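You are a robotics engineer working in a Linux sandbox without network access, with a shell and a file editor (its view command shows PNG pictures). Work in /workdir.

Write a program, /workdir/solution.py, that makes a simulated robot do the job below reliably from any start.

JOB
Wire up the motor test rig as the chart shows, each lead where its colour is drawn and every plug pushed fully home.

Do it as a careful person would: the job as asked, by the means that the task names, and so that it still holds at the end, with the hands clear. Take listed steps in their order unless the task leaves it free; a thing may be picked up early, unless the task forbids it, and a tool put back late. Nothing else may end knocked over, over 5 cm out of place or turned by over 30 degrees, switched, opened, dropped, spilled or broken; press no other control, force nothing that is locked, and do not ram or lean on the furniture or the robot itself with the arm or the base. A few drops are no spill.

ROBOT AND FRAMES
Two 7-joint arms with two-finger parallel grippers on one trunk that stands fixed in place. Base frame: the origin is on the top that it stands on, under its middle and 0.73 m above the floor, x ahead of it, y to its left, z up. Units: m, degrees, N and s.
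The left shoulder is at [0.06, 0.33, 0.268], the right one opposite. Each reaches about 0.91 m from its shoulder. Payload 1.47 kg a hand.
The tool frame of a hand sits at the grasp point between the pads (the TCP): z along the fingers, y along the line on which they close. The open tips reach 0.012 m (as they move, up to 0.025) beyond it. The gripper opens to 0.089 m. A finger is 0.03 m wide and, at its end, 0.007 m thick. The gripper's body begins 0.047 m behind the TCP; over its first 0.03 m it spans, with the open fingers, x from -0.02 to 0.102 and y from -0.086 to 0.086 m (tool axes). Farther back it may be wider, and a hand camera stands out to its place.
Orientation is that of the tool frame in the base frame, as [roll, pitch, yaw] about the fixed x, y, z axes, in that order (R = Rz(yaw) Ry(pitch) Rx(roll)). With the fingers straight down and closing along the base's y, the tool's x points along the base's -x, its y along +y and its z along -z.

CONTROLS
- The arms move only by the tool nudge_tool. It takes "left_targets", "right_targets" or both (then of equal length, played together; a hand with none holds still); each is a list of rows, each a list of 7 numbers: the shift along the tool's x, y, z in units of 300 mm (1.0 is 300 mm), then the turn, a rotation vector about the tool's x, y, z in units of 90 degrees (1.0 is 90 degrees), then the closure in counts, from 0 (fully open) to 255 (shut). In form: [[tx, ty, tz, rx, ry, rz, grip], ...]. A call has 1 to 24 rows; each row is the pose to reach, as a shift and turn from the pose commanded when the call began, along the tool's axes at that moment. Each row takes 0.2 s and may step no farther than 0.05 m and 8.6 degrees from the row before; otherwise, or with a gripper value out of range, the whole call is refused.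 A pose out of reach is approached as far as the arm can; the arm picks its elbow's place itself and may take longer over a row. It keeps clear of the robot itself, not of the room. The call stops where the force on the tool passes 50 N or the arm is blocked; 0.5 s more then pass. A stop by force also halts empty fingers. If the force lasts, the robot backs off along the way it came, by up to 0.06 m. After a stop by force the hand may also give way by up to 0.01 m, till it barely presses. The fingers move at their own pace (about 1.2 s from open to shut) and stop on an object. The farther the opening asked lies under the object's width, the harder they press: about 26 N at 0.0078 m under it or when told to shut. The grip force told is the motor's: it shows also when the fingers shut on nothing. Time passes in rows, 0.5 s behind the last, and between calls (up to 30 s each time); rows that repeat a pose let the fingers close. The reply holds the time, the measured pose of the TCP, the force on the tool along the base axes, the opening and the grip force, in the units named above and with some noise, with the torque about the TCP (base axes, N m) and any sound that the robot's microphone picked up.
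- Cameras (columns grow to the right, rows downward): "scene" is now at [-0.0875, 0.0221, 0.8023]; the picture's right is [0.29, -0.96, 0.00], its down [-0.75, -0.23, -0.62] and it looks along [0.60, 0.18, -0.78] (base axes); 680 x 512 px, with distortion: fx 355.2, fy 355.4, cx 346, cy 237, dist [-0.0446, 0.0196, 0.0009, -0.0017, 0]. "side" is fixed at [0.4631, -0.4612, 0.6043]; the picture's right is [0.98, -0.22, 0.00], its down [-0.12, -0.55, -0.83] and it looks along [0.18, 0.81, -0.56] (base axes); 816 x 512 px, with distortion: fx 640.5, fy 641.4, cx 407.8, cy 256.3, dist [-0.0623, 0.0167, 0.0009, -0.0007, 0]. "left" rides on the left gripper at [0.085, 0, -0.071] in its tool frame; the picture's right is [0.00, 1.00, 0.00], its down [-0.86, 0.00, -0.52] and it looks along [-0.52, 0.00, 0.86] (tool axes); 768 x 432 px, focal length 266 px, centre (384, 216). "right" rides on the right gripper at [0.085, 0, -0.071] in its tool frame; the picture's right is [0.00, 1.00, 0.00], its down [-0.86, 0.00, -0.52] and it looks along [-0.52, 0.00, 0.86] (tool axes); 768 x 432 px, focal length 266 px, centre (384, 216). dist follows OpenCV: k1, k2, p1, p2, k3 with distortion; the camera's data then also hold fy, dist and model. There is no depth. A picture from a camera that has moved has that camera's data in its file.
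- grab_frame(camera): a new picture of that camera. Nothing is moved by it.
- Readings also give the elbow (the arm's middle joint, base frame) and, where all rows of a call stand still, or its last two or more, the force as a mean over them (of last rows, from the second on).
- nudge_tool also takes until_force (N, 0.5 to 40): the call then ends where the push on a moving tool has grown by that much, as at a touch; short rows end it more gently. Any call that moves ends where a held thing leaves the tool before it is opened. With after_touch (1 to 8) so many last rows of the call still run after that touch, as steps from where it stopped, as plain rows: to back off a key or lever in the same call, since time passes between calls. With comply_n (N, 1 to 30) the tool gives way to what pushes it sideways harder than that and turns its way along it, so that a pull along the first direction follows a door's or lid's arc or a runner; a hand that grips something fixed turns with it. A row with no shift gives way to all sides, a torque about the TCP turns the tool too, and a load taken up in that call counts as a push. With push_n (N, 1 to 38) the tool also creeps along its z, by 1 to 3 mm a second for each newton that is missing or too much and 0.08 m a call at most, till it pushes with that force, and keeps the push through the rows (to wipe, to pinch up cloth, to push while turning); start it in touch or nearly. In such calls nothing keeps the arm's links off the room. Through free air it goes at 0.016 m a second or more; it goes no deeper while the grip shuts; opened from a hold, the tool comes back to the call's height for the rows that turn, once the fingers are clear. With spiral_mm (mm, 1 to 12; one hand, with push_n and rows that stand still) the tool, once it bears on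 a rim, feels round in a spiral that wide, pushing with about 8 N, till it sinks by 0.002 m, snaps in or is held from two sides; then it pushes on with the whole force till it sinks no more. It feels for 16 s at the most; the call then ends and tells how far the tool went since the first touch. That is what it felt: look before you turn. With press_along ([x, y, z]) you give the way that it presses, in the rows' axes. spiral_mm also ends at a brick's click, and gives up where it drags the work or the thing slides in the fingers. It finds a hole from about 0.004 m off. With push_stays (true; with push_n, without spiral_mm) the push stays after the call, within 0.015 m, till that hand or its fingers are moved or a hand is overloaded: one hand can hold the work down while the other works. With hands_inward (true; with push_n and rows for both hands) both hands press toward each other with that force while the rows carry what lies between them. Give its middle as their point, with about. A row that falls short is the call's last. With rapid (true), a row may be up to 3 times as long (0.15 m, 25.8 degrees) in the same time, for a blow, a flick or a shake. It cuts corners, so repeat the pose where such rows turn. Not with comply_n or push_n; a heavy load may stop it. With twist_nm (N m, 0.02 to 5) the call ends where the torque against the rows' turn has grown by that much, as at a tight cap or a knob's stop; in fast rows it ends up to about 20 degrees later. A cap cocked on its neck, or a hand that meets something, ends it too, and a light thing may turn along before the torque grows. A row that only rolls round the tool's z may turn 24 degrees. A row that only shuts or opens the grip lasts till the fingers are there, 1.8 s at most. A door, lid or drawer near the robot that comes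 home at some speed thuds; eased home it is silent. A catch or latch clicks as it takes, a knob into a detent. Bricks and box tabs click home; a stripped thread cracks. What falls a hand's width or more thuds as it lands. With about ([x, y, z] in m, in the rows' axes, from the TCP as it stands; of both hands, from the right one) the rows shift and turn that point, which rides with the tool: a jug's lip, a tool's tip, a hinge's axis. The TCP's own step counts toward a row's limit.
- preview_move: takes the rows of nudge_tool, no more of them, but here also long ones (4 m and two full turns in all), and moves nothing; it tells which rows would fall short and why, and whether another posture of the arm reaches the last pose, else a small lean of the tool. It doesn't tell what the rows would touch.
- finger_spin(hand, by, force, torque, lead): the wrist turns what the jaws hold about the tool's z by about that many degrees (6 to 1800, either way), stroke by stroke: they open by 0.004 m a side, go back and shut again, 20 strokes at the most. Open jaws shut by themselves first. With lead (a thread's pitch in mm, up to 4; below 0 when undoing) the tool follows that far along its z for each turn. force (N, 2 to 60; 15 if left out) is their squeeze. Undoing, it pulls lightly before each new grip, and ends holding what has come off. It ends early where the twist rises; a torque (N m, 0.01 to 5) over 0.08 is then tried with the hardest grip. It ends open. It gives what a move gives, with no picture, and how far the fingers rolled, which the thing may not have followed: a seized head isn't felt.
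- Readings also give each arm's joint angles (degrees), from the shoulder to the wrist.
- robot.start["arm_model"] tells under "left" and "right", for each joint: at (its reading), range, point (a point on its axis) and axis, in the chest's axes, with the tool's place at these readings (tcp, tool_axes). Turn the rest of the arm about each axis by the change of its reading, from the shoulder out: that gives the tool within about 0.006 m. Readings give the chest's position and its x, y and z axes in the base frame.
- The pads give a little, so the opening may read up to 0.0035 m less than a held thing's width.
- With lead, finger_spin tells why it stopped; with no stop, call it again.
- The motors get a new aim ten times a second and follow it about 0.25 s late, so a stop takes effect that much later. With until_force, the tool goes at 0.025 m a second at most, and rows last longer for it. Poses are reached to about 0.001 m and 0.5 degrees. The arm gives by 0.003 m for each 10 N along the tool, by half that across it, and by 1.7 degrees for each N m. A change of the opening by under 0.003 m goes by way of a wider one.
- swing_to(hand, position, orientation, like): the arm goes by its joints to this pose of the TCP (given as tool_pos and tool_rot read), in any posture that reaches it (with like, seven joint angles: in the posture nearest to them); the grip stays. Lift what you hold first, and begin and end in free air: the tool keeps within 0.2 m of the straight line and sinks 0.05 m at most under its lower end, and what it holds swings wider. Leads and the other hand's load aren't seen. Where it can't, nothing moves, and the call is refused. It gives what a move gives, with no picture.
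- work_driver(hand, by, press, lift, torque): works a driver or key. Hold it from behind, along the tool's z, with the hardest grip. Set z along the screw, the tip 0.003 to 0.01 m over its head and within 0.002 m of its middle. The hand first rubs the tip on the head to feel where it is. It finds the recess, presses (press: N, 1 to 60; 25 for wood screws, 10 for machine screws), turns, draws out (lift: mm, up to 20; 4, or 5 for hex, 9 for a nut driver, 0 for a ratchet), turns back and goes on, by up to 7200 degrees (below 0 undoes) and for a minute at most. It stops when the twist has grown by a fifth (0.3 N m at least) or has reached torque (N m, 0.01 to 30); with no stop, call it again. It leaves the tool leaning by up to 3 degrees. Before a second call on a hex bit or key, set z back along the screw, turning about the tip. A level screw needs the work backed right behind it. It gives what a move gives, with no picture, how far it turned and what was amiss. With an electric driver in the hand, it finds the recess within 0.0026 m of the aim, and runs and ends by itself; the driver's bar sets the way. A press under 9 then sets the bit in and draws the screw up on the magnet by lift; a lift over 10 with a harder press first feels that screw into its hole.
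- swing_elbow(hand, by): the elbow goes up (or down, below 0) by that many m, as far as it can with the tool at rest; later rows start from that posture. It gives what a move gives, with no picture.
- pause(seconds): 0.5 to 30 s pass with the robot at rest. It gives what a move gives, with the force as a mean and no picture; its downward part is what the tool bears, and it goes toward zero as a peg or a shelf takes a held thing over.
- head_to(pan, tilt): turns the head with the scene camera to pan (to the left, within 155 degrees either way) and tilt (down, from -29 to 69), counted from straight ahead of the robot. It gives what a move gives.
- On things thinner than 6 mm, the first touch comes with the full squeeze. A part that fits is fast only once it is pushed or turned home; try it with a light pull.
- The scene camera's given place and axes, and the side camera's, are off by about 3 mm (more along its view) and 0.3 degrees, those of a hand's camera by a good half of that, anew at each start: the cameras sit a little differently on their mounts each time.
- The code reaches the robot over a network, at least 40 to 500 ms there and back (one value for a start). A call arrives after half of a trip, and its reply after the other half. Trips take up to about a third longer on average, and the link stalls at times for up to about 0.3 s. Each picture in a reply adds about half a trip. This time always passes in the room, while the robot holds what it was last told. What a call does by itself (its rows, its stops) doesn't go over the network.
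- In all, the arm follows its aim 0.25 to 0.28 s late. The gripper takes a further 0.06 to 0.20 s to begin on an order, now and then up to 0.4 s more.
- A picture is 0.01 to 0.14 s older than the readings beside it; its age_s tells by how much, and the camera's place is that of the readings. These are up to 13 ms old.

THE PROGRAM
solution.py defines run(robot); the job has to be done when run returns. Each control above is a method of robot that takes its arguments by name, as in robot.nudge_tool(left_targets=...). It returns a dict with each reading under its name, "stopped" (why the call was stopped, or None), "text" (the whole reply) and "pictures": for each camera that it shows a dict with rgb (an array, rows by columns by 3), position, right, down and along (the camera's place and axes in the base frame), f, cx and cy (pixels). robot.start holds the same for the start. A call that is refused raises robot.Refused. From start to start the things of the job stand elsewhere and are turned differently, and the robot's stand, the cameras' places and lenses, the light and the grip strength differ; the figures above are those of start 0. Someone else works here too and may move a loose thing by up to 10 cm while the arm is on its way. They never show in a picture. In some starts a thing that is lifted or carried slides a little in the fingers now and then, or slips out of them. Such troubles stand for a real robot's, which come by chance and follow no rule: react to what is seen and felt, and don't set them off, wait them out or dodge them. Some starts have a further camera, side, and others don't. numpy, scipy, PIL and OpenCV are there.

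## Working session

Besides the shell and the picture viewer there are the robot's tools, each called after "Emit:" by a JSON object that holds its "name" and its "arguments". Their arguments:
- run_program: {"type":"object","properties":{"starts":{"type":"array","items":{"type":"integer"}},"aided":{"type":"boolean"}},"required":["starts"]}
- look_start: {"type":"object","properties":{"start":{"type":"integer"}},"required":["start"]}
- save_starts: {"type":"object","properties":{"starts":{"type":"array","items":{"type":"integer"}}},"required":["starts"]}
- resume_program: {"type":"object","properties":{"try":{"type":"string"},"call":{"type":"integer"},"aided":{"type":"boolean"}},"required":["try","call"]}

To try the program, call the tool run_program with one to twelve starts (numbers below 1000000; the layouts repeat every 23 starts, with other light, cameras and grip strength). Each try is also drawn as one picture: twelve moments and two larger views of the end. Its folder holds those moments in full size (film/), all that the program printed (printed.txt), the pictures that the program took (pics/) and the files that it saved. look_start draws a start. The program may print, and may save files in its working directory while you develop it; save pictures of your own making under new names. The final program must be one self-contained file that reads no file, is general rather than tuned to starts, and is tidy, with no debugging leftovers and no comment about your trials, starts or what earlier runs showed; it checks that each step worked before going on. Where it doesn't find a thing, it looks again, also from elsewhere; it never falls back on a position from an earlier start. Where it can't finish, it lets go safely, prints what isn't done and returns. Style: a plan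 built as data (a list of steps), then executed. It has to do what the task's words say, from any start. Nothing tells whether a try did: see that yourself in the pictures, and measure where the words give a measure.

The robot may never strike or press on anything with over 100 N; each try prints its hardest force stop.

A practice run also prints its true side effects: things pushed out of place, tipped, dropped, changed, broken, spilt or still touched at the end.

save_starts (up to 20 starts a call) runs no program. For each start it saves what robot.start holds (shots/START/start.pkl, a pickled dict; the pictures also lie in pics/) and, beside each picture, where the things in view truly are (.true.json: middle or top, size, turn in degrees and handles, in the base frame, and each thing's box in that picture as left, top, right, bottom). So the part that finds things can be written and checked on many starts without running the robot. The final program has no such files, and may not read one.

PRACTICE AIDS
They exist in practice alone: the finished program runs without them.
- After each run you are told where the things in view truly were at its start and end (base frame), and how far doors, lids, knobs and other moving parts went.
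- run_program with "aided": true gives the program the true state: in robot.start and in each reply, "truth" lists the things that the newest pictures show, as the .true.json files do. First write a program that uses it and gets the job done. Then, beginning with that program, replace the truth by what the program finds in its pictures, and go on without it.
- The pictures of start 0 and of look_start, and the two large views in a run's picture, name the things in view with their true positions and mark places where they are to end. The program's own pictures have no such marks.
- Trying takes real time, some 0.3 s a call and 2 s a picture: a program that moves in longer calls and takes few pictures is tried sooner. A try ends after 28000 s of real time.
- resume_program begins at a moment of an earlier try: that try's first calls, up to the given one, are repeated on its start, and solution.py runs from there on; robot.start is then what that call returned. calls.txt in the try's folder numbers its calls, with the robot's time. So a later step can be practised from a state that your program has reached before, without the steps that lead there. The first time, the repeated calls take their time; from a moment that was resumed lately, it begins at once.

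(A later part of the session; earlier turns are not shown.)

View /workdir/runs/017_start35/film.png

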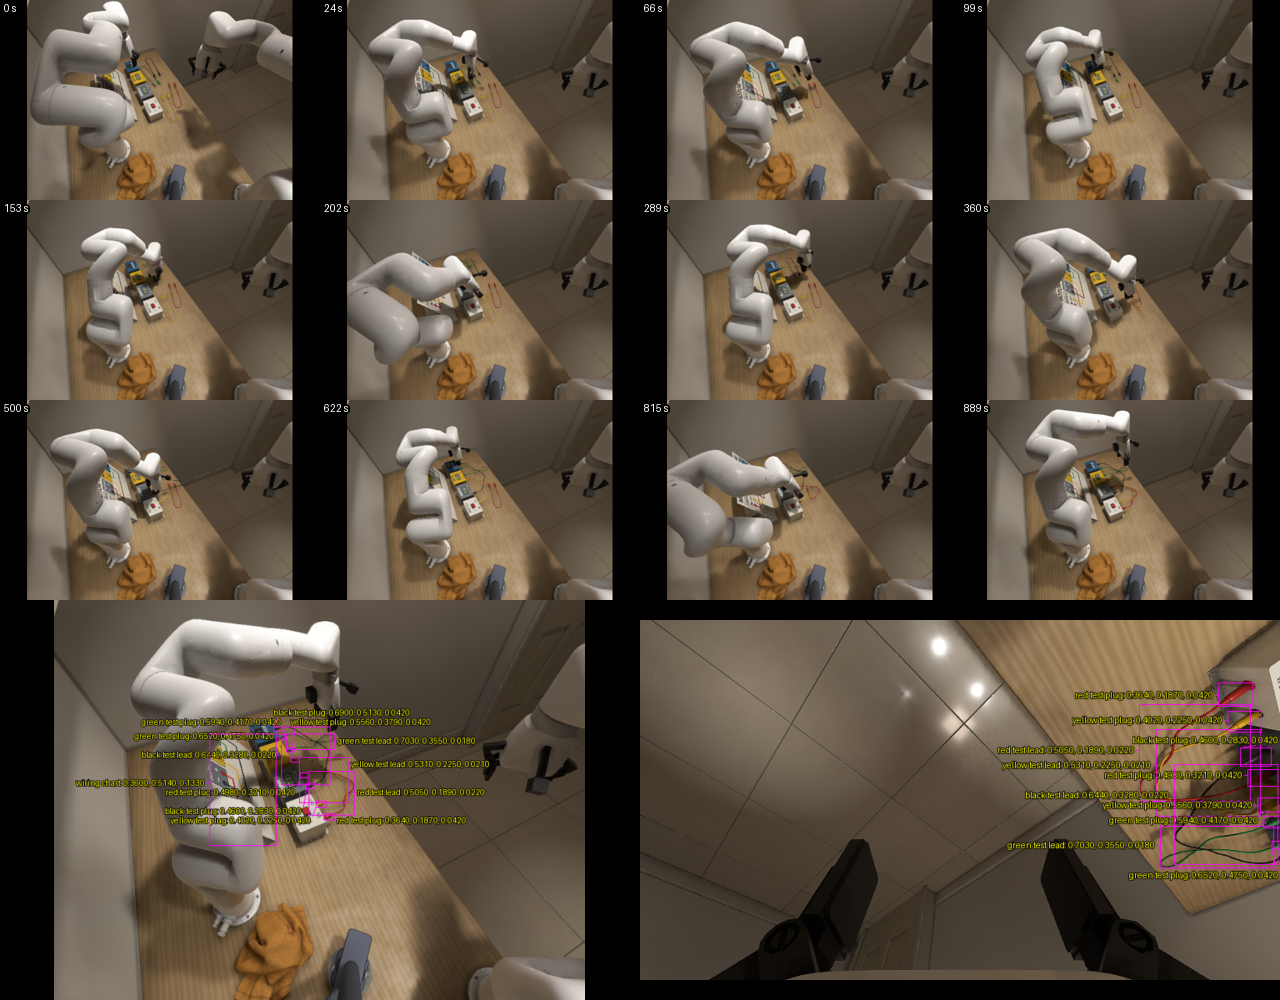

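```bash
cd /workdir && ls && wc -l src/* && cat src/a_head.py src/b_motion.py
```

```text
backup
dev
pics
runs
shots
solution.py
src
start0
view
   85 src/a_head.py
  127 src/b_motion.py
  113 src/c_view.py
  197 src/d_rig.py
  258 src/e_plugs.py
  128 src/f_holds.py
  299 src/g_job.py
 1207 total
"""Wire up the motor test rig as its chart shows.

The left hand does the work with its own camera: it finds the boxes and their
sockets, reads the chart, and then takes each plug from the table and pushes it
into its socket until it snaps home.  Lengths are in metres, angles in degrees.
"""
from collections import Counter, namedtuple
from contextlib import suppress
from functools import cached_property, partial
from itertools import product

import cv2
import numpy as np
from scipy import ndimage, optimize
from scipy.spatial.transform import Rotation

COLOURS = ("red", "yellow", "green", "black")
UP = np.array([0.0, 0.0, 1.0])

# A plug's parts, and the cable between two plugs.
PIN, BARREL, CONE, RADIUS = 0.016, 0.026, 0.010, 0.0055
CABLE, CABLE_THICKNESS = 0.40, 0.0036
# A box with its two sockets; the sockets' true places are measured.
BOX_WIDTH, BOX_DEPTH, BOX_TOP = 0.120, 0.080, 0.072
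SOCKET_HEIGHT, SOCKET_GAP, RING = 0.042, 0.054, 0.0085
# The hand, in its tool frame: how far the nearly shut fingers reach, and its camera.
FINGERTIP, FINGER_HALF_WIDTH = 0.0253, 0.016
HAND_BODY, WRIST = (np.array([-0.02, -0.064, -0.077]), np.array([0.102, 0.064, -0.047])), 0.27
CAMERA_PLACE = np.array([0.085, 0.0, -0.071])
CAMERA_AXES = np.array([[0.0, 1.0, 0.0], [-0.856, 0.0, -0.517], [-0.517, 0.0, 0.856]])
SHOULDER, REACH = np.array([0.06, 0.33, 0.268]), 0.70
# How far the arm gives for each newton.
GIVE = 0.0005
# Closures in counts, and how far the fingers open to take a barrel and a cable.
OPEN, SHUT, BARREL_GAP, CABLE_GAP = 0, 255, 0.018, 0.012
# Heights of the tool's point: clear of the seated plugs, and clear of all on the boxes.
CARRY_HEIGHT, CRUISE_HEIGHT = 0.087, 0.145


class Trouble(Exception):
    """A step did not work out."""


def unit(vector):
    return vector / np.linalg.norm(vector, axis=-1, keepdims=True)


def direction(heading, rise=0.0):
    """Unit vector with that heading about the vertical, rising by that angle."""
    a, b = np.broadcast_arrays(np.radians(heading), np.radians(rise))
    return np.stack([np.cos(a) * np.cos(b), np.sin(a) * np.cos(b), np.sin(b)], -1)


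def heading_of(vector):
    return np.degrees(np.arctan2(vector[..., 1], vector[..., 0]))


def wrapped(angle):
    return (angle + 180.0) % 360.0 - 180.0


def ramp(value, low, high):
    return np.clip((value - low) / (high - low), 0.0, 1.0)


def flat(points):
    return points * np.array([1.0, 1.0, 0.0])


def corners(low, high):
    return np.array(list(product(*zip(low, high))))


def finger_blocks(opening):
    """The fingers as blocks (low corner, high corner) in the tool frame."""
    back = 0.055 - np.sqrt(0.055 ** 2 - (opening / 2 - 0.009) ** 2)
    blocks = []
    for thick, top, bottom in ((0.007, 0.010, FINGERTIP), (0.013, -0.016, 0.010), (0.024, -0.030, -0.016),
                               (0.040, -0.037, -0.030), (0.055, -0.047, -0.037)):
        for inner, outer in ((opening / 2, opening / 2 + thick), (-opening / 2 - thick, -opening / 2)):
            blocks.append((np.array([-FINGER_HALF_WIDTH, inner, top - back]),
                           np.array([FINGER_HALF_WIDTH, outer, bottom - back])))
    return blocks


# ---------------------------------------------------------------- moving a hand

POINTING_DOWN = Rotation.from_euler("y", 180, degrees=True)


def tool_axes(heading, lean=0.0, roll=0.0):
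    """Axes of a hand that points down, its camera looking along heading.

    lean tips the view up, and roll tips the hand over to its right.
    """
    return Rotation.from_euler("ZYX", [heading, -lean, roll], degrees=True) * POINTING_DOWN


def wrist_heading(position, heading):
    """A heading as the left wrist gets to it: it can't turn past the way the arm itself points."""
    limit = heading_of(position - SHOULDER)
    return limit + (heading - limit) % 360.0


def wrist_room(position, heading):
    """How far a heading, counted as the wrist does, lies from the wrist's stops."""
    return 180.0 - abs(heading - heading_of(position - SHOULDER) - 180.0)


def stretch(points):
    """How far the left arm has to reach out for these points."""
    return np.linalg.norm(flat(points - SHOULDER), axis=-1)


def cruising_over(point):
    """The place at cruising height over a point, drawn in to within the arm's reach."""
    return flat(SHOULDER + (point - SHOULDER) * min(1.0, REACH / stretch(point))) + CRUISE_HEIGHT * UP


class Hand:
    """One arm: its readings, and the pose that it was last told to take (aim, aim_axes, heading)."""

    def __init__(self, robot, side):
        self.robot, self.side = robot, side
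        self.grip, self.mount, self.heading = OPEN, np.zeros(6), 360.0
        self.aim, self.aim_axes = np.zeros(3), Rotation.identity()
        self.note(robot.start, 1.0)

    def note(self, reading, trust=0.0):
        """Take in a reply; trust is the share by which the aim is drawn to the measured pose."""
        self.reading = reading  #DEV
        self.position = np.array(reading[f"{self.side}_tool_pos"], float)
        self.axes = Rotation.from_euler("xyz", reading[f"{self.side}_tool_rot"], degrees=True)
        self.opening, self.joints = reading[f"{self.side}_opening"], reading[f"{self.side}_joint angles"]
        self.stopped, self.snapped = reading.get("stopped"), "snap" in reading.get("text", "")
        if self.stopped or np.linalg.norm(self.position - self.aim) > 0.01:
            trust = 1.0
        bent = GIVE * np.array(reading[f"{self.side}_wrist_force"]) * (trust == 1.0)
        self.aim = self.aim + trust * (self.position - bent - self.aim)
        self.aim_axes = self.aim_axes * (self.aim_axes.inv() * self.axes) ** trust
        heading, droop, self.roll = (self.aim_axes * POINTING_DOWN).as_euler("ZYX", degrees=True)
        self.heading, self.lean = self.heading + wrapped(heading - self.heading), -droop

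    def nudge(self, poses, trust=0.0, **options):
        """Play a list of (position, axes)."""
        to_tool = self.aim_axes.inv()
        rows = [[*to_tool.apply(position - self.aim) / 0.3, *(to_tool * axes).as_rotvec(True) / 90.0, self.grip]
                for position, axes in poses]
        reading = self.robot.nudge_tool(**{f"{self.side}_targets": np.array(rows).tolist()}, **options)
        self.aim, self.aim_axes = poses[-1]
        self.note(reading, trust)
        trace(self, rows, options)  #DEV

    def move(self, position, heading, lean=0.0, roll=0.0, step=0.04, **options):
        """Go along a straight line; tells whether the move ran to its end."""
        for _ in range(6):
            angles = np.array([self.heading, self.lean, self.roll])
            shift, turn = position - self.aim, [heading, lean, roll] - angles
            count = int(max(np.linalg.norm(shift) / step, abs(turn).sum() / 8.4)) + 1
            poses = [(self.aim + share * shift, tool_axes(*(angles + share * turn)))
                     for share in np.arange(1, min(count, 20) + 1) / count]
            self.nudge(poses + poses[-1:], 0.3, **options)
            if self.stopped or count <= 20:
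                return not self.stopped
        return False

    def reach(self, position, heading, lean=0.0, roll=0.0, within=0.008, **options):
        """Move through free air and make sure of getting there."""
        for _ in range(5):
            if not self.move(position, heading, lean, roll, **options):
                raise Trouble(f"the {self.side} hand was stopped on its way")
            askew = (self.axes.inv() * tool_axes(heading, lean, roll)).magnitude()
            miss = max(np.linalg.norm(position - self.position), 0.04 * askew)
            if miss < within:
                return
        if miss > within + 0.002:
            raise Trouble(f"the {self.side} hand can't reach its place")

    def shift(self, vector, step=0.01, **options):
        """Shift the aim, also while touching something; tells whether that ran to its end."""
        count = int(np.linalg.norm(vector) / step) + 1
        self.nudge([(self.aim + k / count * vector, self.aim_axes) for k in range(1, count + 1)], **options)
        return not self.stopped

    def press_ahead(self, force, **options):
        """Push with that force the way a held plug points."""
        axes = self.aim_axes
        self.nudge([(self.aim, axes)] * 12, 1.0, push_n=force, press_along=[-1, 0, 0], **options)
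        ahead = axes.apply([-1, 0, 0])
        self.aim, self.aim_axes = self.position + ahead * (ahead @ (self.aim - self.position)), axes

    def set_grip(self, grip):
        if grip != self.grip:
            self.grip = grip
            self.nudge([(self.aim, self.aim_axes)])

    def open_to(self, gap):
        self.set_grip(int(np.interp(gap, [0.012, 0.0186, 0.0259, 0.054], [222, 200, 180, 100])))

    def mind_elbow(self):
        """Bring the elbow back up over the arm, which keeps the shoulder off the chart."""
        if abs(self.joints[2]) > 25:
            with suppress(self.robot.Refused):
                self.note(self.robot.swing_elbow(hand=self.side, by=0.2))
                trace(self, [], "elbow")  #DEV

    def look(self):
        reply = self.robot.grab_frame(camera=self.side)
        trace_look(self, reply)  #DEV
        return View(reply["pictures"][self.side], self.opening, self.mount)
```

```bash
cd /workdir && cat src/g_job.py
```

```text
# ---------------------------------------------------------------- the job

# Where the hand stands to look for the rig: place, heading, lean.
SEARCH_VIEWS = (((0.52, 0.26, 0.28), 135, -10), ((0.47, 0.22, 0.26), 135, -5), ((0.57, 0.29, 0.28), 135, -5),
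                ((0.50, 0.24, 0.29), 115, -5), ((0.50, 0.24, 0.29), 155, -5))
# Where it stands to look at the rig: along the row, out from it, height, turn from facing it, lean.
SOCKET_VIEWS = ((0.06, 0.055, 0.14, 0, 25), (0.14, 0.035, 0.135, 40, 0), (0.0, 0.045, 0.135, -35, 0),
                (-0.14, 0.055, 0.14, 0, 25), (-0.10, 0.045, 0.135, 35, 0), (-0.22, 0.035, 0.135, -40, 0))
CHART_VIEWS = ((-0.04, -0.015, 0.2, 0, 50), (-0.09, -0.015, 0.2, 0, 50), (0.02, -0.015, 0.2, 0, 50),
               (-0.04, -0.04, 0.21, 0, 50), (-0.04, 0.02, 0.22, 0, 45))
SURVEY_VIEWS = ((0.08, 0.12, CRUISE_HEIGHT, 0, -15), (0.16, 0.01, CRUISE_HEIGHT, 0, -25),
                (0.0, 0.01, CRUISE_HEIGHT, 0, -25), (-0.16, 0.01, CRUISE_HEIGHT, 0, -25),
                (-0.08, 0.12, CRUISE_HEIGHT, 0, -15))


class Job:
    """What is known so far, and the things that the plan's steps do."""

    def __init__(self, robot):
        self.hand, self.idle_hand = Hand(robot, "left"), Hand(robot, "right")
        self.rig, self.chart = None, None
        self.snapped, self.seated, self.checked = set(), set(), False
        self.failures = []

    # -- looking

    def look(self):
        view = self.hand.look()
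        if self.rig:
            view.solids = [self.rig.solid(block) for block in self.rig.blocks]
        return view

    def look_from(self, position, heading, lean):
        self.hand.reach(position, wrist_heading(position, heading), lean)
        self.hand.mind_elbow()
        return self.look()

    def looks(self, rig, stands):
        self.let_go()
        self.hand.grip = OPEN
        return [self.look_from(rig.point(along, out, height), rig.facing + turn, lean)
                for along, out, height, turn, lean in stands]

    def survey(self):
        """Look over the leads.  A plug counts as seated where it has snapped in and is seen to be there."""
        survey = Survey(self.rig, self.looks(self.rig, SURVEY_VIEWS), self.chart)
        self.seated = {socket for socket, gap in survey.gaps.items() if socket in self.snapped and gap < 0.0035}
        self.checked = True
        if self.seated != self.snapped: log("DOUBT", self.snapped - self.seated, survey.gaps)  #DEV
        return survey

    def open_sockets(self, colour):
        return [k for k, drawn in enumerate(self.chart) if drawn == colour and k not in self.seated]

    # -- the plan's steps; each tells whether its goal is reached

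    def make_room(self):
        self.idle_hand.reach(np.array([0.42, -0.22, 0.33]), self.idle_hand.heading)
        self.hand.reach(np.array([0.47, 0.36, 0.31]), 330.0)
        self.hand.reach(np.array([0.50, 0.30, 0.30]), 230.0)
        return True

    def find_sockets(self, stands):
        position, heading, lean = next(stands)
        rough = find_rig(self.look_from(np.array(position), heading, lean))
        if rough:
            self.rig, self.hand.mount = measure_sockets(rough, self.looks(rough, SOCKET_VIEWS))
            log("rig", self.rig.middle, self.rig.facing, self.hand.mount * 1000)  #DEV
        return self.rig is not None

    def read_chart(self, stands):
        self.chart = read_chart(*self.looks(self.rig, [next(stands)]), self.rig)
        log("chart", self.chart and "".join(colour[0] for colour in self.chart))  #DEV
        return self.chart is not None

    def wire(self, colour):
        """Do the next thing for one lead, if anything is left to do."""
        if self.open_sockets(colour):
            survey = self.survey()
            sockets = self.open_sockets(colour)
            started = [socket for socket in sockets if socket in survey.gaps]
            self.checked = not sockets
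            if started:
                log("PRESS", started[0], survey.gaps)  #DEV
                self.press_in(started[0], survey.gaps[started[0]])
            elif sockets:
                self.fetch_plug(survey, colour, sockets)
        return not self.open_sockets(colour)

    def check_plugs(self):
        if not self.checked:
            survey = self.survey()  #DEV
            log_survey(self, survey, "all", [])  #DEV
            return len(self.seated) == len(self.chart)  #DEV
            self.survey()
        return len(self.seated) == len(self.chart)

    def stand_clear(self):
        self.let_go()
        if self.rig:
            place = self.rig.point(0.0, 0.12, 0.22)
            self.hand.reach(place, wrist_heading(place, self.rig.facing))
        return True

    # -- handling the leads

    def fetch_plug(self, survey, colour, sockets):
        """Plug one end of a lead in, or else lay a plug where it can be taken.

        The plug nearer to the boxes goes first, as the other one's cable would come to lie
        over it, and it goes to the socket that leaves the lead untwisted.
        """
        plugs = [plug for plug in survey.plugs(colour, len(sockets)) if plug.score > 0.55]
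        plugs.sort(key=lambda plug: plug.middle @ self.rig.out)
        holds = [plugging_hold(survey, colour, plug, self.failures) for plug in plugs]
        log_survey(self, survey, colour, holds)  #DEV
        for hold in holds:
            if hold.cost < 1:
                on_left = any(np.cross(hold.plug.axis, plug.middle - hold.plug.middle)[2] > 0 for plug in plugs)
                self.plug_in(survey, colour, hold, sockets[-1] if on_left else sockets[0])
                return
        anchor = next((socket for socket in self.seated if self.chart[socket] == colour), None)
        if anchor is None and not plugs:
            raise Trouble("neither of its plugs is in sight")
        tether = None if anchor is None else self.rig.behind_plug(anchor)
        drag = cheapest(best_drag(survey, colour, plug, tether, self.failures)
                        for plug in plugs or [survey.cable_end(colour, anchor)])
        log_drag(self, survey, colour, drag)  #DEV
        if drag.cost > 50:
            raise Trouble("the fingers can't get at it")
        self.drag(survey, colour, drag)

    def drag(self, survey, colour, drag):
        hand, hold = self.hand, drag.hold
        view = self.hover(hold)
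        spot = hold.point - (FINGERTIP - 0.004) * hand_axis(hold.heading, hold.roll)
        across = spread(spot, hold.heading, np.c_[np.zeros(9), np.linspace(-0.004, 0.004, 9)])
        if view.sample(view.colours[colour], across).max() < 0.4:
            raise Trouble("the lead isn't where it was")
        self.grasp(hold)
        self.lift(survey, colour, hold)
        hand.move(flat(drag.point) + hand.aim[2] * UP, drag.heading, step=0.015, until_force=4)
        if hand.stopped: log("drag stopped")  #DEV
        self.let_go()

    def plug_in(self, survey, colour, hold, socket):
        hand, rig = self.hand, self.rig
        view = self.hover(hold)
        plug = fit_plug(survey.views_of(hold.plug.middle) + [view], colour, hold.plug)
        seen = view.sample(view.colours[colour], plug.front - np.outer(np.linspace(0.002, BARREL, 13), plug.axis)).mean()
        log("refit", show(rig, plug), round(seen, 2), against_truth(plug, colour))  #DEV
        if seen < 0.5 or np.linalg.norm(plug.front - hold.plug.front) > 0.004:
            raise Trouble("the plug isn't where it was")
        hold = hold._replace(plug=plug, point=hold.point + plug.front - hold.plug.front,
                             heading=hold.heading + wrapped(plug.heading - hold.plug.heading))
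        self.grasp(hold)
        in_fingers = tool_axes(hold.heading, 0.0, hold.roll).inv().apply(plug.front - hand.position) * [1, 0, 1]
        target = rig.sockets[socket] - tool_axes(rig.facing, -plug.rise).apply(in_fingers)
        self.lift(survey, colour, hold)
        along, out, height = rig.local(hand.aim)
        if out < 0.065:
            hand.reach(rig.point(along, 0.07, height), hand.heading, step=0.02, until_force=5)
        facing = wrist_heading(target, rig.facing)
        hand.reach(rig.point(rig.local(target)[0], 0.07, CARRY_HEIGHT), facing, step=0.02, until_force=5)
        hand.look(); log("in hand", in_hand(hand, colour), "believed", in_fingers * 1000)  #DEV
        self.check_hold(hold, "the plug slipped out of the fingers")
        hand.reach(target + (PIN + 0.008) * rig.out, facing, -plug.rise, within=0.0008, step=0.02, until_force=6)
        hand.shift(-(PIN + 0.010) * rig.out, until_force=5)
        log("first push", rig.local(hand.position) - rig.local(target), hand.snapped)  #DEV
        if not hand.snapped and (hand.position - target) @ rig.out > PIN - 0.005:
            hand.press_ahead(18, spiral_mm=6)
            log("SPIRAL", np.round((rig.local(hand.position) - rig.local(target)) * 1000, 1), hand.snapped)  #DEV
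        self.push_home(socket)
        self.failures.pop()

    def press_in(self, socket, gap):
        """Take hold of a plug that sticks out of its socket, and push it home."""
        rig = self.rig
        plug = Plug(rig.sockets[socket] + max(gap, 0.0) * rig.out, rig.facing, 0.0, 1.0)
        point = plug.front + 0.024 * rig.out + (FINGERTIP - RADIUS) * UP
        hold = Hold(plug, 0.024, point, wrist_heading(point, rig.facing), 0, BARREL_GAP, 0.0)
        self.hover(hold)
        self.grasp(hold)
        self.push_home(socket)

    def push_home(self, socket):
        """Push the held plug until it snaps and let it go; one that doesn't snap is drawn back over the table."""
        hand, rig = self.hand, self.rig
        for force in (18, 28):
            if not hand.snapped:
                hand.press_ahead(force)
        if not hand.snapped:
            log("no snap", np.round((rig.local(hand.position) - rig.local(rig.sockets[socket])) * 1000, 1), hand.opening)  #DEV
            hand.shift(hand.position + 0.025 * rig.out - hand.aim)
            hand.move(rig.point(rig.local(hand.aim)[0], 0.1, CARRY_HEIGHT), hand.heading, step=0.02, until_force=5)
            raise Trouble("the plug didn't snap home")
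        self.snapped.add(socket)
        self.seated.add(socket)
        log("SEATED", socket)  #DEV
        hand.shift(0.8 * (hand.position - hand.aim))
        hand.open_to(BARREL_GAP)
        hand.shift(hand.position + 0.005 * rig.out - hand.aim, step=0.02)
        self.let_go()

    def hover(self, hold):
        """Go over a hold with the fingers open just enough; gives the view from there."""
        hand, over = self.hand, hold.point + (CARRY_HEIGHT - FINGERTIP) * hand_axis(hold.heading, hold.roll)
        self.failures.append(hold.point)
        hand.open_to(hold.gap)
        hand.reach(cruising_over(over), hold.heading)
        hand.mind_elbow()
        hand.reach(over, hold.heading, roll=hold.roll, within=0.0015)
        return self.look()

    def grasp(self, hold):
        """From over a hold, feel the way down and shut the fingers."""
        hand, upward = self.hand, hand_axis(hold.heading, hold.roll)
        if hand.move(hold.point + 0.003 * upward, hold.heading, roll=hold.roll, step=0.02, until_force=3):
            hand.shift(-0.0045 * upward, step=0.001, until_force=2.5)
        if hand.position[2] > hold.point[2] + 0.0028:
            raise Trouble("something lies under the fingers")
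        hand.set_grip(SHUT)
        log("gripped", round((hand.position[2] - hold.point[2]) * 1000, 1), hand.opening)  #DEV
        self.check_hold(hold, "the fingers didn't close on what they should")

    def lift(self, survey, colour, hold):
        """Lift what is held; a plug that lies under a cable is drawn out backwards first."""
        hand, upward = self.hand, hand_axis(hold.heading, hold.roll)
        back = -0.03 * direction(hold.plug.heading)
        plug_line = hold.plug.front + np.outer(np.linspace(-BARREL, PIN, 15), hold.plug.axis)
        covers = np.maximum(merged(survey.raised, colour), survey.high[colour] * (hold.plug.middle[2] < 0.015))
        if survey.sample(covers, plug_line).max() > 0.55 \
                and not barred(survey, hold.point + back, hold.heading, hold.gap, hold.roll):
            hand.shift(0.002 * upward)
            hand.shift(back, until_force=4)
        if not hand.shift((CARRY_HEIGHT - FINGERTIP) * upward, step=0.015, until_force=5):
            raise Trouble("the lead is caught")
        self.check_hold(hold, "the lead slipped out of the fingers")

    def check_hold(self, hold, complaint):
        low, high = (0.0095, 0.0128) if hold.gap == BARREL_GAP else (0.0008, 0.0075)
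        if not low < self.hand.opening < high:
            raise Trouble(complaint)

    def let_go(self):
        """Lay down what the fingers hold, open them, and rise clear of everything."""
        hand = self.hand
        if hand.grip == SHUT:
            if hand.opening > 0.0008 and hand.position[2] > FINGERTIP + 0.006:
                hand.shift((FINGERTIP + 0.002 - hand.aim[2]) * UP, step=0.02, until_force=3)
            hand.open_to(np.clip(hand.opening + 0.007, CABLE_GAP, 0.03))
        if hand.position[2] < CARRY_HEIGHT:
            hand.shift((CARRY_HEIGHT - hand.position[2]) * hand_axis(hand.heading, hand.roll), step=0.02)
        if hand.position[2] < CRUISE_HEIGHT - 0.015:
            hand.reach(cruising_over(hand.aim), hand.heading)
            hand.mind_elbow()


# ---------------------------------------------------------------- the plan

Step = namedtuple("Step", "goal action tries vital", defaults=(1, False))


def make_plan(job):
    """The steps in their order.  Later rounds take up only what a check has found undone."""
    plan = [Step("make room for the left hand", job.make_room, 2),
            Step("find the sockets", partial(job.find_sockets, iter(SEARCH_VIEWS)), len(SEARCH_VIEWS), True),
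            Step("read the chart", partial(job.read_chart, iter(CHART_VIEWS)), len(CHART_VIEWS), True)]
    for _ in range(3):
        plan += [Step(f"wire the {colour} lead", partial(job.wire, colour), 7)
                 for colour in ("green", "yellow", "black", "red")]
        plan.append(Step("see all plugs sit in their sockets", job.check_plugs, 2))
    return plan + [Step("take the hand clear", job.stand_clear, 2)]


def carry_out(step, job, robot):
    """Try a step until its goal is reached; after any trouble the hand lets go safely."""
    for _ in range(step.tries):
        try:
            if step.action():
                return True
        except (Trouble, robot.Refused) as trouble:
            print(f"Trying to {step.goal}: {trouble}.")
            log("TROUBLE", trouble)  #DEV
            with suppress(Trouble, robot.Refused):
                job.let_go()
    return False


def run(robot):
    job = Job(robot)
    reached = {}
    for step in make_plan(job):
        reached[step.goal] = carry_out(step, job, robot)
        if step.vital and not reached[step.goal]:
            print("No lead is wired.")
            break
    undone = [goal for goal, done in reached.items() if not done]
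    print("Not done: " + "; ".join(undone) + "." if undone else "All eight plugs are home, as the chart shows.")
```

```bash
cd /workdir && cat src/c_view.py src/d_rig.py
```

```text
# ---------------------------------------------------------------- pictures

class View:
    """One picture of the hand's camera; mount corrects the camera's given pose."""

    def __init__(self, picture, opening, mount=np.zeros(6)):
        self.f = picture["f"]
        self.centre = np.array([picture["cx"], picture["cy"]]) - 0.5
        self.given_origin = np.array(picture["position"], float)
        self.given_axes = Rotation.from_matrix([picture[k] for k in ("right", "down", "along")]).as_matrix()
        self.correct(mount)
        self.rgb = cv2.GaussianBlur(picture["rgb"].astype(np.float32), (0, 0), 0.6)
        self.log = np.log(self.rgb + 3.0)
        self.opening, self.solids = opening, []

    def correct(self, mount):
        self.origin = self.given_origin + mount[:3] @ self.given_axes
        self.axes = Rotation.from_rotvec(mount[3:]).as_matrix() @ self.given_axes

    def project(self, points):
        local = (points - self.origin) @ self.axes.T
        return self.centre + self.f * local[..., :2] / np.maximum(local[..., 2:], 1e-3)

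    def on_level(self, pixels, height):
        """Where the sight lines of these pixels meet a level plane."""
        rays = (np.asarray(pixels, float) - self.centre) / self.f @ self.axes[:2] + self.axes[2]
        return self.origin + rays * (height - self.origin[2]) / np.minimum(rays[..., 2:], -1e-3)

    def sample(self, image, points, outside=0.0):
        """Values of an image of this view at points in space."""
        pixels = self.project(points)
        where = [pixels[..., 1], pixels[..., 0]]
        layers = np.atleast_3d(image).transpose(2, 0, 1)
        values = [ndimage.map_coordinates(layer, where, order=1, cval=outside) for layer in layers]
        return values[0] if image.ndim == 2 else np.stack(values, -1)

    def mapping(self, corner, steps):
        """The matrix that takes the cells of a plane grid to this view's pixels."""
        lens = np.array([[self.f, 0, self.centre[0]], [0, self.f, self.centre[1]], [0, 0, 1]])
        return lens @ self.axes @ np.column_stack([*steps, corner - self.origin])

    def tints(self):
        """Red over green and green over blue, as logarithms."""
        return self.log[..., 0] - self.log[..., 1], self.log[..., 1] - self.log[..., 2]

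    def wood(self):
        """The tints of the table top in this light."""
        rg, gb = self.tints()
        woody = (rg > 0.05) & (rg < 0.45) & (gb > 0.2) & (gb < 0.7) & (self.rgb[..., 0] > 45)
        if woody.sum() < 2000:
            return 0.22, 0.37
        return float(np.median(rg[woody])), float(np.median(gb[woody]))

    def cover(self, solids):
        """Mask of the pixels that convex solids, given by their corners, take up."""
        mask = np.zeros(self.log.shape[:2], np.uint8)
        for corners in solids:
            pixels = self.project(corners).clip(-5000, 5000)
            cv2.fillConvexPoly(mask, cv2.convexHull(pixels.round().astype(np.int32)), 1)
        return mask > 0

    @cached_property
    def hidden(self):
        """Mask of the hand's own fingers and body, and of the known solids."""
        to_base = CAMERA_AXES.T @ self.given_axes
        fingers = [(corners(low - 0.001, high + 0.001) - CAMERA_PLACE) @ to_base + self.given_origin
                   for low, high in finger_blocks(self.opening)]
        mask = self.cover(fingers + self.solids)
        mask[-28:] = True
        return mask

    @cached_property
    def colours(self):
        """For each lead's colour, how surely each pixel has it, judged against the wood around it."""
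        (rg, gb), (wood_rg, wood_gb) = self.tints(), self.wood()
        light = self.log.mean(-1)
        darker = cv2.morphologyEx(light, cv2.MORPH_CLOSE, np.ones((27, 27), np.uint8)) - light
        bare = (abs(rg - wood_rg - 0.05) < 0.2) & (abs(gb - wood_gb - 0.17) < 0.28) & (darker < 0.45) & ~self.hidden
        bare = ndimage.binary_erosion(bare, iterations=2).astype(np.float32)[..., None]
        wide = np.array([wood_rg, 0.0, -wood_gb]) + np.median(self.log[..., 1])
        total, weight = 1e-5 * wide, 1e-5
        for sigma, share in ((7, 1.0), (25, 0.02)):
            total = total + share * cv2.GaussianBlur(self.log * bare, (0, 0), sigma)
            weight = weight + share * cv2.GaussianBlur(bare, (0, 0), sigma)[..., None]
        r, g, b = (self.log - total / weight).astype(np.float32).transpose(2, 0, 1)
        black = 2 * (b - r) - g
        black -= cv2.morphologyEx(black, cv2.MORPH_OPEN, np.ones((37, 37), np.uint8)).clip(0)
        maps = {"red": ramp(r - g, 0.2, 0.5),
                "yellow": ramp(g - b, 0.15, 0.42) * ramp(gb - wood_gb, 0.2, 0.4) * ramp(-abs(r - g), -0.4, -0.25),
                "green": ramp(g - r, 0.25, 0.55) * ramp(gb - wood_gb, -0.35, -0.15)}
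        maps["black"] = ramp(black, 0.45, 1.1) * (1 - np.maximum.reduce(list(maps.values()))) * ramp(r - g, -0.5, -0.3)
        for colour, strength in zip(COLOURS, (r - g, g - b + 0.7 * r, g - r, black)):
            peak = cv2.dilate(strength * maps[colour] * ~self.hidden, np.ones((17, 17), np.uint8))
            core = maps[colour] * ramp(strength / (peak.clip(0) + 0.01), 0.25, 0.5)
            maps[colour] = np.minimum(maps[colour], cv2.morphologyEx(core, cv2.MORPH_CLOSE, np.ones((7, 7), np.uint8)))
        return {colour: chance * ~self.hidden for colour, chance in maps.items()}


def largest_patch(mask):
    """Pixels (column, row) of the largest solid patch of a mask, or None."""
    solid = cv2.morphologyEx(mask.astype(np.uint8), cv2.MORPH_OPEN, np.ones((7, 7), np.uint8))
    count, labels, stats, _ = cv2.connectedComponentsWithStats(solid)
    if count < 2 or stats[1:, cv2.CC_STAT_AREA].max() < 800:
        return None
    return np.argwhere(labels == 1 + stats[1:, cv2.CC_STAT_AREA].argmax())[:, ::-1]


def blue_and_yellow(view):
    """Masks of the motor's blue and the meter's yellow."""
    (rg, gb), (wood_rg, wood_gb) = view.tints(), view.wood()
    return (rg < wood_rg - 0.5) & (gb < wood_gb - 0.45), (abs(rg - wood_rg - 0.05) < 0.2) & (gb > wood_gb + 0.4)


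# ---------------------------------------------------------------- the rig and its chart

class Rig:
    """The row of boxes, known by its eight sockets from left to right."""

    def __init__(self, sockets):
        self.sockets = np.array(sockets)
        self.middle = self.sockets.mean(0) * [1, 1, 0]
        along = np.linalg.svd((self.sockets - self.sockets.mean(0))[:, :2])[2][0]
        self.along = np.append(along * np.sign(along @ (self.sockets[-1] - self.sockets[0])[:2]), 0.0)
        self.out = np.cross(self.along, UP)
        self.axes = np.array([self.along, self.out, UP])
        self.facing = heading_of(-self.out)

    def point(self, along, out, height):
        """A point given along the row, out from the boxes' fronts and above the table."""
        return self.middle + np.array([along, out, height]) @ self.axes

    def local(self, points):
        return (points - self.middle) @ self.axes.T

    @cached_property
    def blocks(self):
        """The boxes, their feet and what stands on them, as (low corner, high corner) in the rig's axes."""
        blocks = []
        for middle in self.local(self.sockets)[:, 0].reshape(4, 2).mean(1):
            for half, front, back, top in ((BOX_WIDTH / 2, 0.0, BOX_DEPTH, BOX_TOP),
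                                           (BOX_WIDTH / 2, 0.010, BOX_DEPTH, 0.004),
                                           (0.03, -0.025, BOX_DEPTH, BOX_TOP + 0.035)):
                blocks.append((np.array([middle - half, -back, 0.0]), np.array([middle + half, front, top])))
        return blocks

    def plug_block(self, socket):
        """The block that a plug in that socket takes up."""
        middle = self.local(self.sockets[socket])
        return middle - [RADIUS, 0.0, RADIUS], middle + [RADIUS, BARREL + CONE, RADIUS]

    def behind_plug(self, socket):
        """Where the cable leaves a plug in that socket."""
        return self.sockets[socket] + (BARREL + CONE) * self.out

    def solid(self, block):
        """The corners of a block, a little enlarged, in the base frame."""
        return self.middle + corners(block[0] - 0.001, block[1] + 0.001) @ self.axes


def ring_peaks(view, middle, along):
    """Sockets on the upright plane through middle, as points at the sockets' height, left to right."""
    step = 0.001
    across, heights = np.meshgrid(np.arange(-0.5, 0.5, step), np.arange(-0.02, 0.1, step))
    points = middle * [1, 1, 0] + across[..., None] * along + heights[..., None] * UP
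    face = view.sample(view.log, points).astype(np.float32)
    radius = np.hypot(*np.mgrid[-13:14, -13:14]) * step

    def band(inner, outer):
        kernel = ((radius >= inner) & (radius <= outer)).astype(np.float32)
        mean = cv2.filter2D(face, -1, kernel / kernel.sum())
        return mean, (cv2.filter2D(face * face, -1, kernel / kernel.sum()) - mean * mean).sum(-1).clip(0)

    (ring, ring_spread), (around, around_spread) = band(0.005, 0.0072), band(0.0105, 0.013)
    score = np.linalg.norm(ring - around, axis=-1) / np.sqrt(ring_spread + around_spread + 0.01)
    score[(ring[..., 1] > around[..., 1]) | (face[..., 0] == 0)] = 0
    peaks = (score == ndimage.maximum_filter(score, 25)) & (score > 1.2)
    found = view.on_level(view.project(points[peaks]), SOCKET_HEIGHT)
    return found[np.argsort(found @ along)]


def find_rig(view):
    """The rig as one wide view shows it, or None."""
    patches = [largest_patch(mask) for mask in blue_and_yellow(view)]
    if any(patch is None for patch in patches):
        return None
    motor, meter = [view.on_level(patch, BOX_TOP) for patch in patches]
    along = unit(motor.mean(0) - meter.mean(0))
    outline = cv2.boxPoints(cv2.minAreaRect(np.vstack([motor, meter])[:, :2].astype(np.float32)))
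    edges = unit(np.c_[outline - np.roll(outline, 1, 0), np.zeros(4)])
    along = edges[np.argmax(edges @ along)]
    out = np.cross(along, UP)
    back = meter.mean(0) + out * (np.percentile(meter @ out, 1) - meter.mean(0) @ out)
    found = ring_peaks(view, back + BOX_DEPTH * out, along)
    pairs = [(a, b) for i, a in enumerate(found) for b in found[i + 1:]
             if abs((b - a) @ along - SOCKET_GAP) < 0.006 and abs((b - a) @ out) < 0.006]
    for a, _ in pairs:
        row = [pair for pair in pairs if abs((pair[0] - a) @ out) < 0.012]
        if len(row) == 4 and np.diff([first @ along for first, _ in row]).min() > BOX_WIDTH - 0.01:
            return Rig([socket for pair in row for socket in pair])
    return None


def ring_pixel(view, guess, along):
    """Pixel of the middle of the socket's ring near guess, or None where it isn't seen whole."""
    angles = np.linspace(0, 2 * np.pi, 32, endpoint=False)
    spokes = np.cos(angles)[:, None] * along + np.sin(angles)[:, None] * UP
    radii = RING + np.linspace(-0.003, 0.003, 25)
    steps = np.arange(-0.008, 0.0081, 0.001)
    shifts = (steps[:, None, None] * along + steps[None, :, None] * UP).reshape(-1, 3)
    inner, outer = [view.sample(view.log, guess + shifts[:, None] + spokes * r) for r in (RING - 0.002, RING + 0.002)]
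    change = inner - outer
    centre = guess + shifts[np.argmax(np.linalg.norm(change.mean(1), axis=1) - change.std(1).sum(1) / 3)]
    for _ in range(3):
        profiles = view.sample(view.rgb, centre + spokes[:, None] * radii[:, None], np.nan)
        if np.isnan(profiles).any():
            return None
        inner, outer = profiles[:, :4].mean(1), profiles[:, -4:].mean(1)
        axis = (inner - outer).mean(0)
        contrast = (inner - outer) @ axis
        if np.linalg.norm(axis) < 6 or contrast.min() < 0.15 * np.median(contrast):
            return None
        share = ((profiles - outer[:, None]) @ axis / contrast[:, None]).clip(0, 1)
        edge = radii[0] + (radii[-1] - radii[0]) * share.mean(1)
        terms = np.c_[np.cos(angles), np.sin(angles), np.cos(2 * angles), np.sin(2 * angles), np.ones(32)]
        fit = np.linalg.lstsq(terms, edge, rcond=None)[0]
        centre = centre + fit[0] * along + fit[1] * UP
    if np.std(edge - terms @ fit) > 0.0004 or abs(fit[4] - RING) > 0.0012:
        return None
    return view.project(centre)


def measure_sockets(rig, views):
    """Fit the sockets and the camera's mount to several views; gives the rig and the mount."""
    mount = np.zeros(6)
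    for _ in range(2):
        seen = [(view, k, ring_pixel(view, socket, rig.along)) for view in views
                for k, socket in enumerate(rig.sockets) if np.linalg.norm(socket - view.origin) < 0.3]
        seen = [item for item in seen if item[2] is not None]
        counts = Counter(k for _, k, _ in seen)
        if min(counts[k] for k in range(8)) < 2:
            raise Trouble("not every socket is seen from two places")

        def errors(x):
            for view in views:
                view.correct(x[:6])
            sockets = x[6:].reshape(8, 3)
            pixels = np.ravel([view.project(sockets[k]) - pixel for view, k, pixel in seen])
            return np.r_[pixels / 0.4, x[:3] / 0.002, x[3:6] / 0.004, (sockets[:, 2] - SOCKET_HEIGHT) / 0.004]

        fit = optimize.least_squares(errors, np.r_[mount, rig.sockets.ravel()], loss="soft_l1", x_scale=0.001)
        mount, rig = fit.x[:6], Rig(fit.x[6:].reshape(8, 3))
        misfit = np.median(abs(errors(fit.x)))
    if misfit > 3 or abs(rig.local(rig.sockets)[:, 1]).max() > 0.01:
        raise Trouble("the views of the sockets don't agree")
    return rig, mount


def wires_across(line):
    """Places and colours of the thin strokes on white paper along a line of log pixels."""
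    paper = ndimage.grey_closing(line, size=(13, 1))
    ink = (paper - line).max(1)
    white = (np.ptp(paper - [0.1, 0.0, -0.15], axis=1) < 0.35) & (paper.mean(1) > np.log(35))
    labels, count = ndimage.label((ink > 0.35) & white)
    strokes = []
    for place, in ndimage.maximum_position(ink, labels, np.arange(1, count + 1)):
        r, g, b = paper[place] - line[place]
        if b - g > 0.3 and b - r > 0.3:
            strokes.append((place, "yellow"))
        elif g - r > 0.35:
            strokes.append((place, "red"))
        elif r - g > 0.3:
            strokes.append((place, "green"))
        elif min(r, g, b) > 0.5:
            strokes.append((place, "black"))
    return strokes


def read_chart(view, rig):
    """The colour drawn to each of the eight sockets, left to right, or None.

    Lines across the chart just under its panels cut the eight wires.  The wires
    of the motor and the meter must run into panels of those boxes' colours.
    """
    rows, columns = view.log.shape[:2]
    panels = [ndimage.uniform_filter(mask.astype(np.float32), 3) for mask in blue_and_yellow(view)]
    steps = np.arange(columns, dtype=np.float32)[::int(np.sign(view.axes[0] @ rig.along))]
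    rise = np.sign(view.axes[1] @ UP)
    votes = Counter()
    for slope in np.arange(-0.24, 0.241, 0.02):
        heights = (np.arange(0, rows, 2)[:, None] + slope * (steps - columns / 2)).astype(np.float32)
        lines = cv2.remap(view.log, np.tile(steps, (len(heights), 1)), heights, cv2.INTER_LINEAR)
        for height, line in zip(heights, lines):
            strokes = wires_across(line)
            for first in range(len(strokes) - 7):
                places, colours = zip(*strokes[first:first + 8])
                gaps = np.diff(places)
                if sorted(colours) != sorted(COLOURS * 2) or gaps.max() > 2.6 * gaps.min():
                    continue
                above = np.arange(0, gaps.mean())
                tests = [(panel, int(np.clip(places[k] + share * gaps[k], 0, columns - 1)))
                         for panel, k in zip(panels, (6, 4)) for share in (-0.3, 0.5, 1.3)]
                if all(ndimage.map_coordinates(panel, [height[at] + rise * above, steps[at] + 0 * above], order=1).max()
                       > 0.5 for panel, at in tests):
                    votes[colours] += 1
    if not votes:
        return None
    colours, count = votes.most_common(1)[0]
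    return colours if count >= 4 and count > 0.75 * votes.total() else None
```

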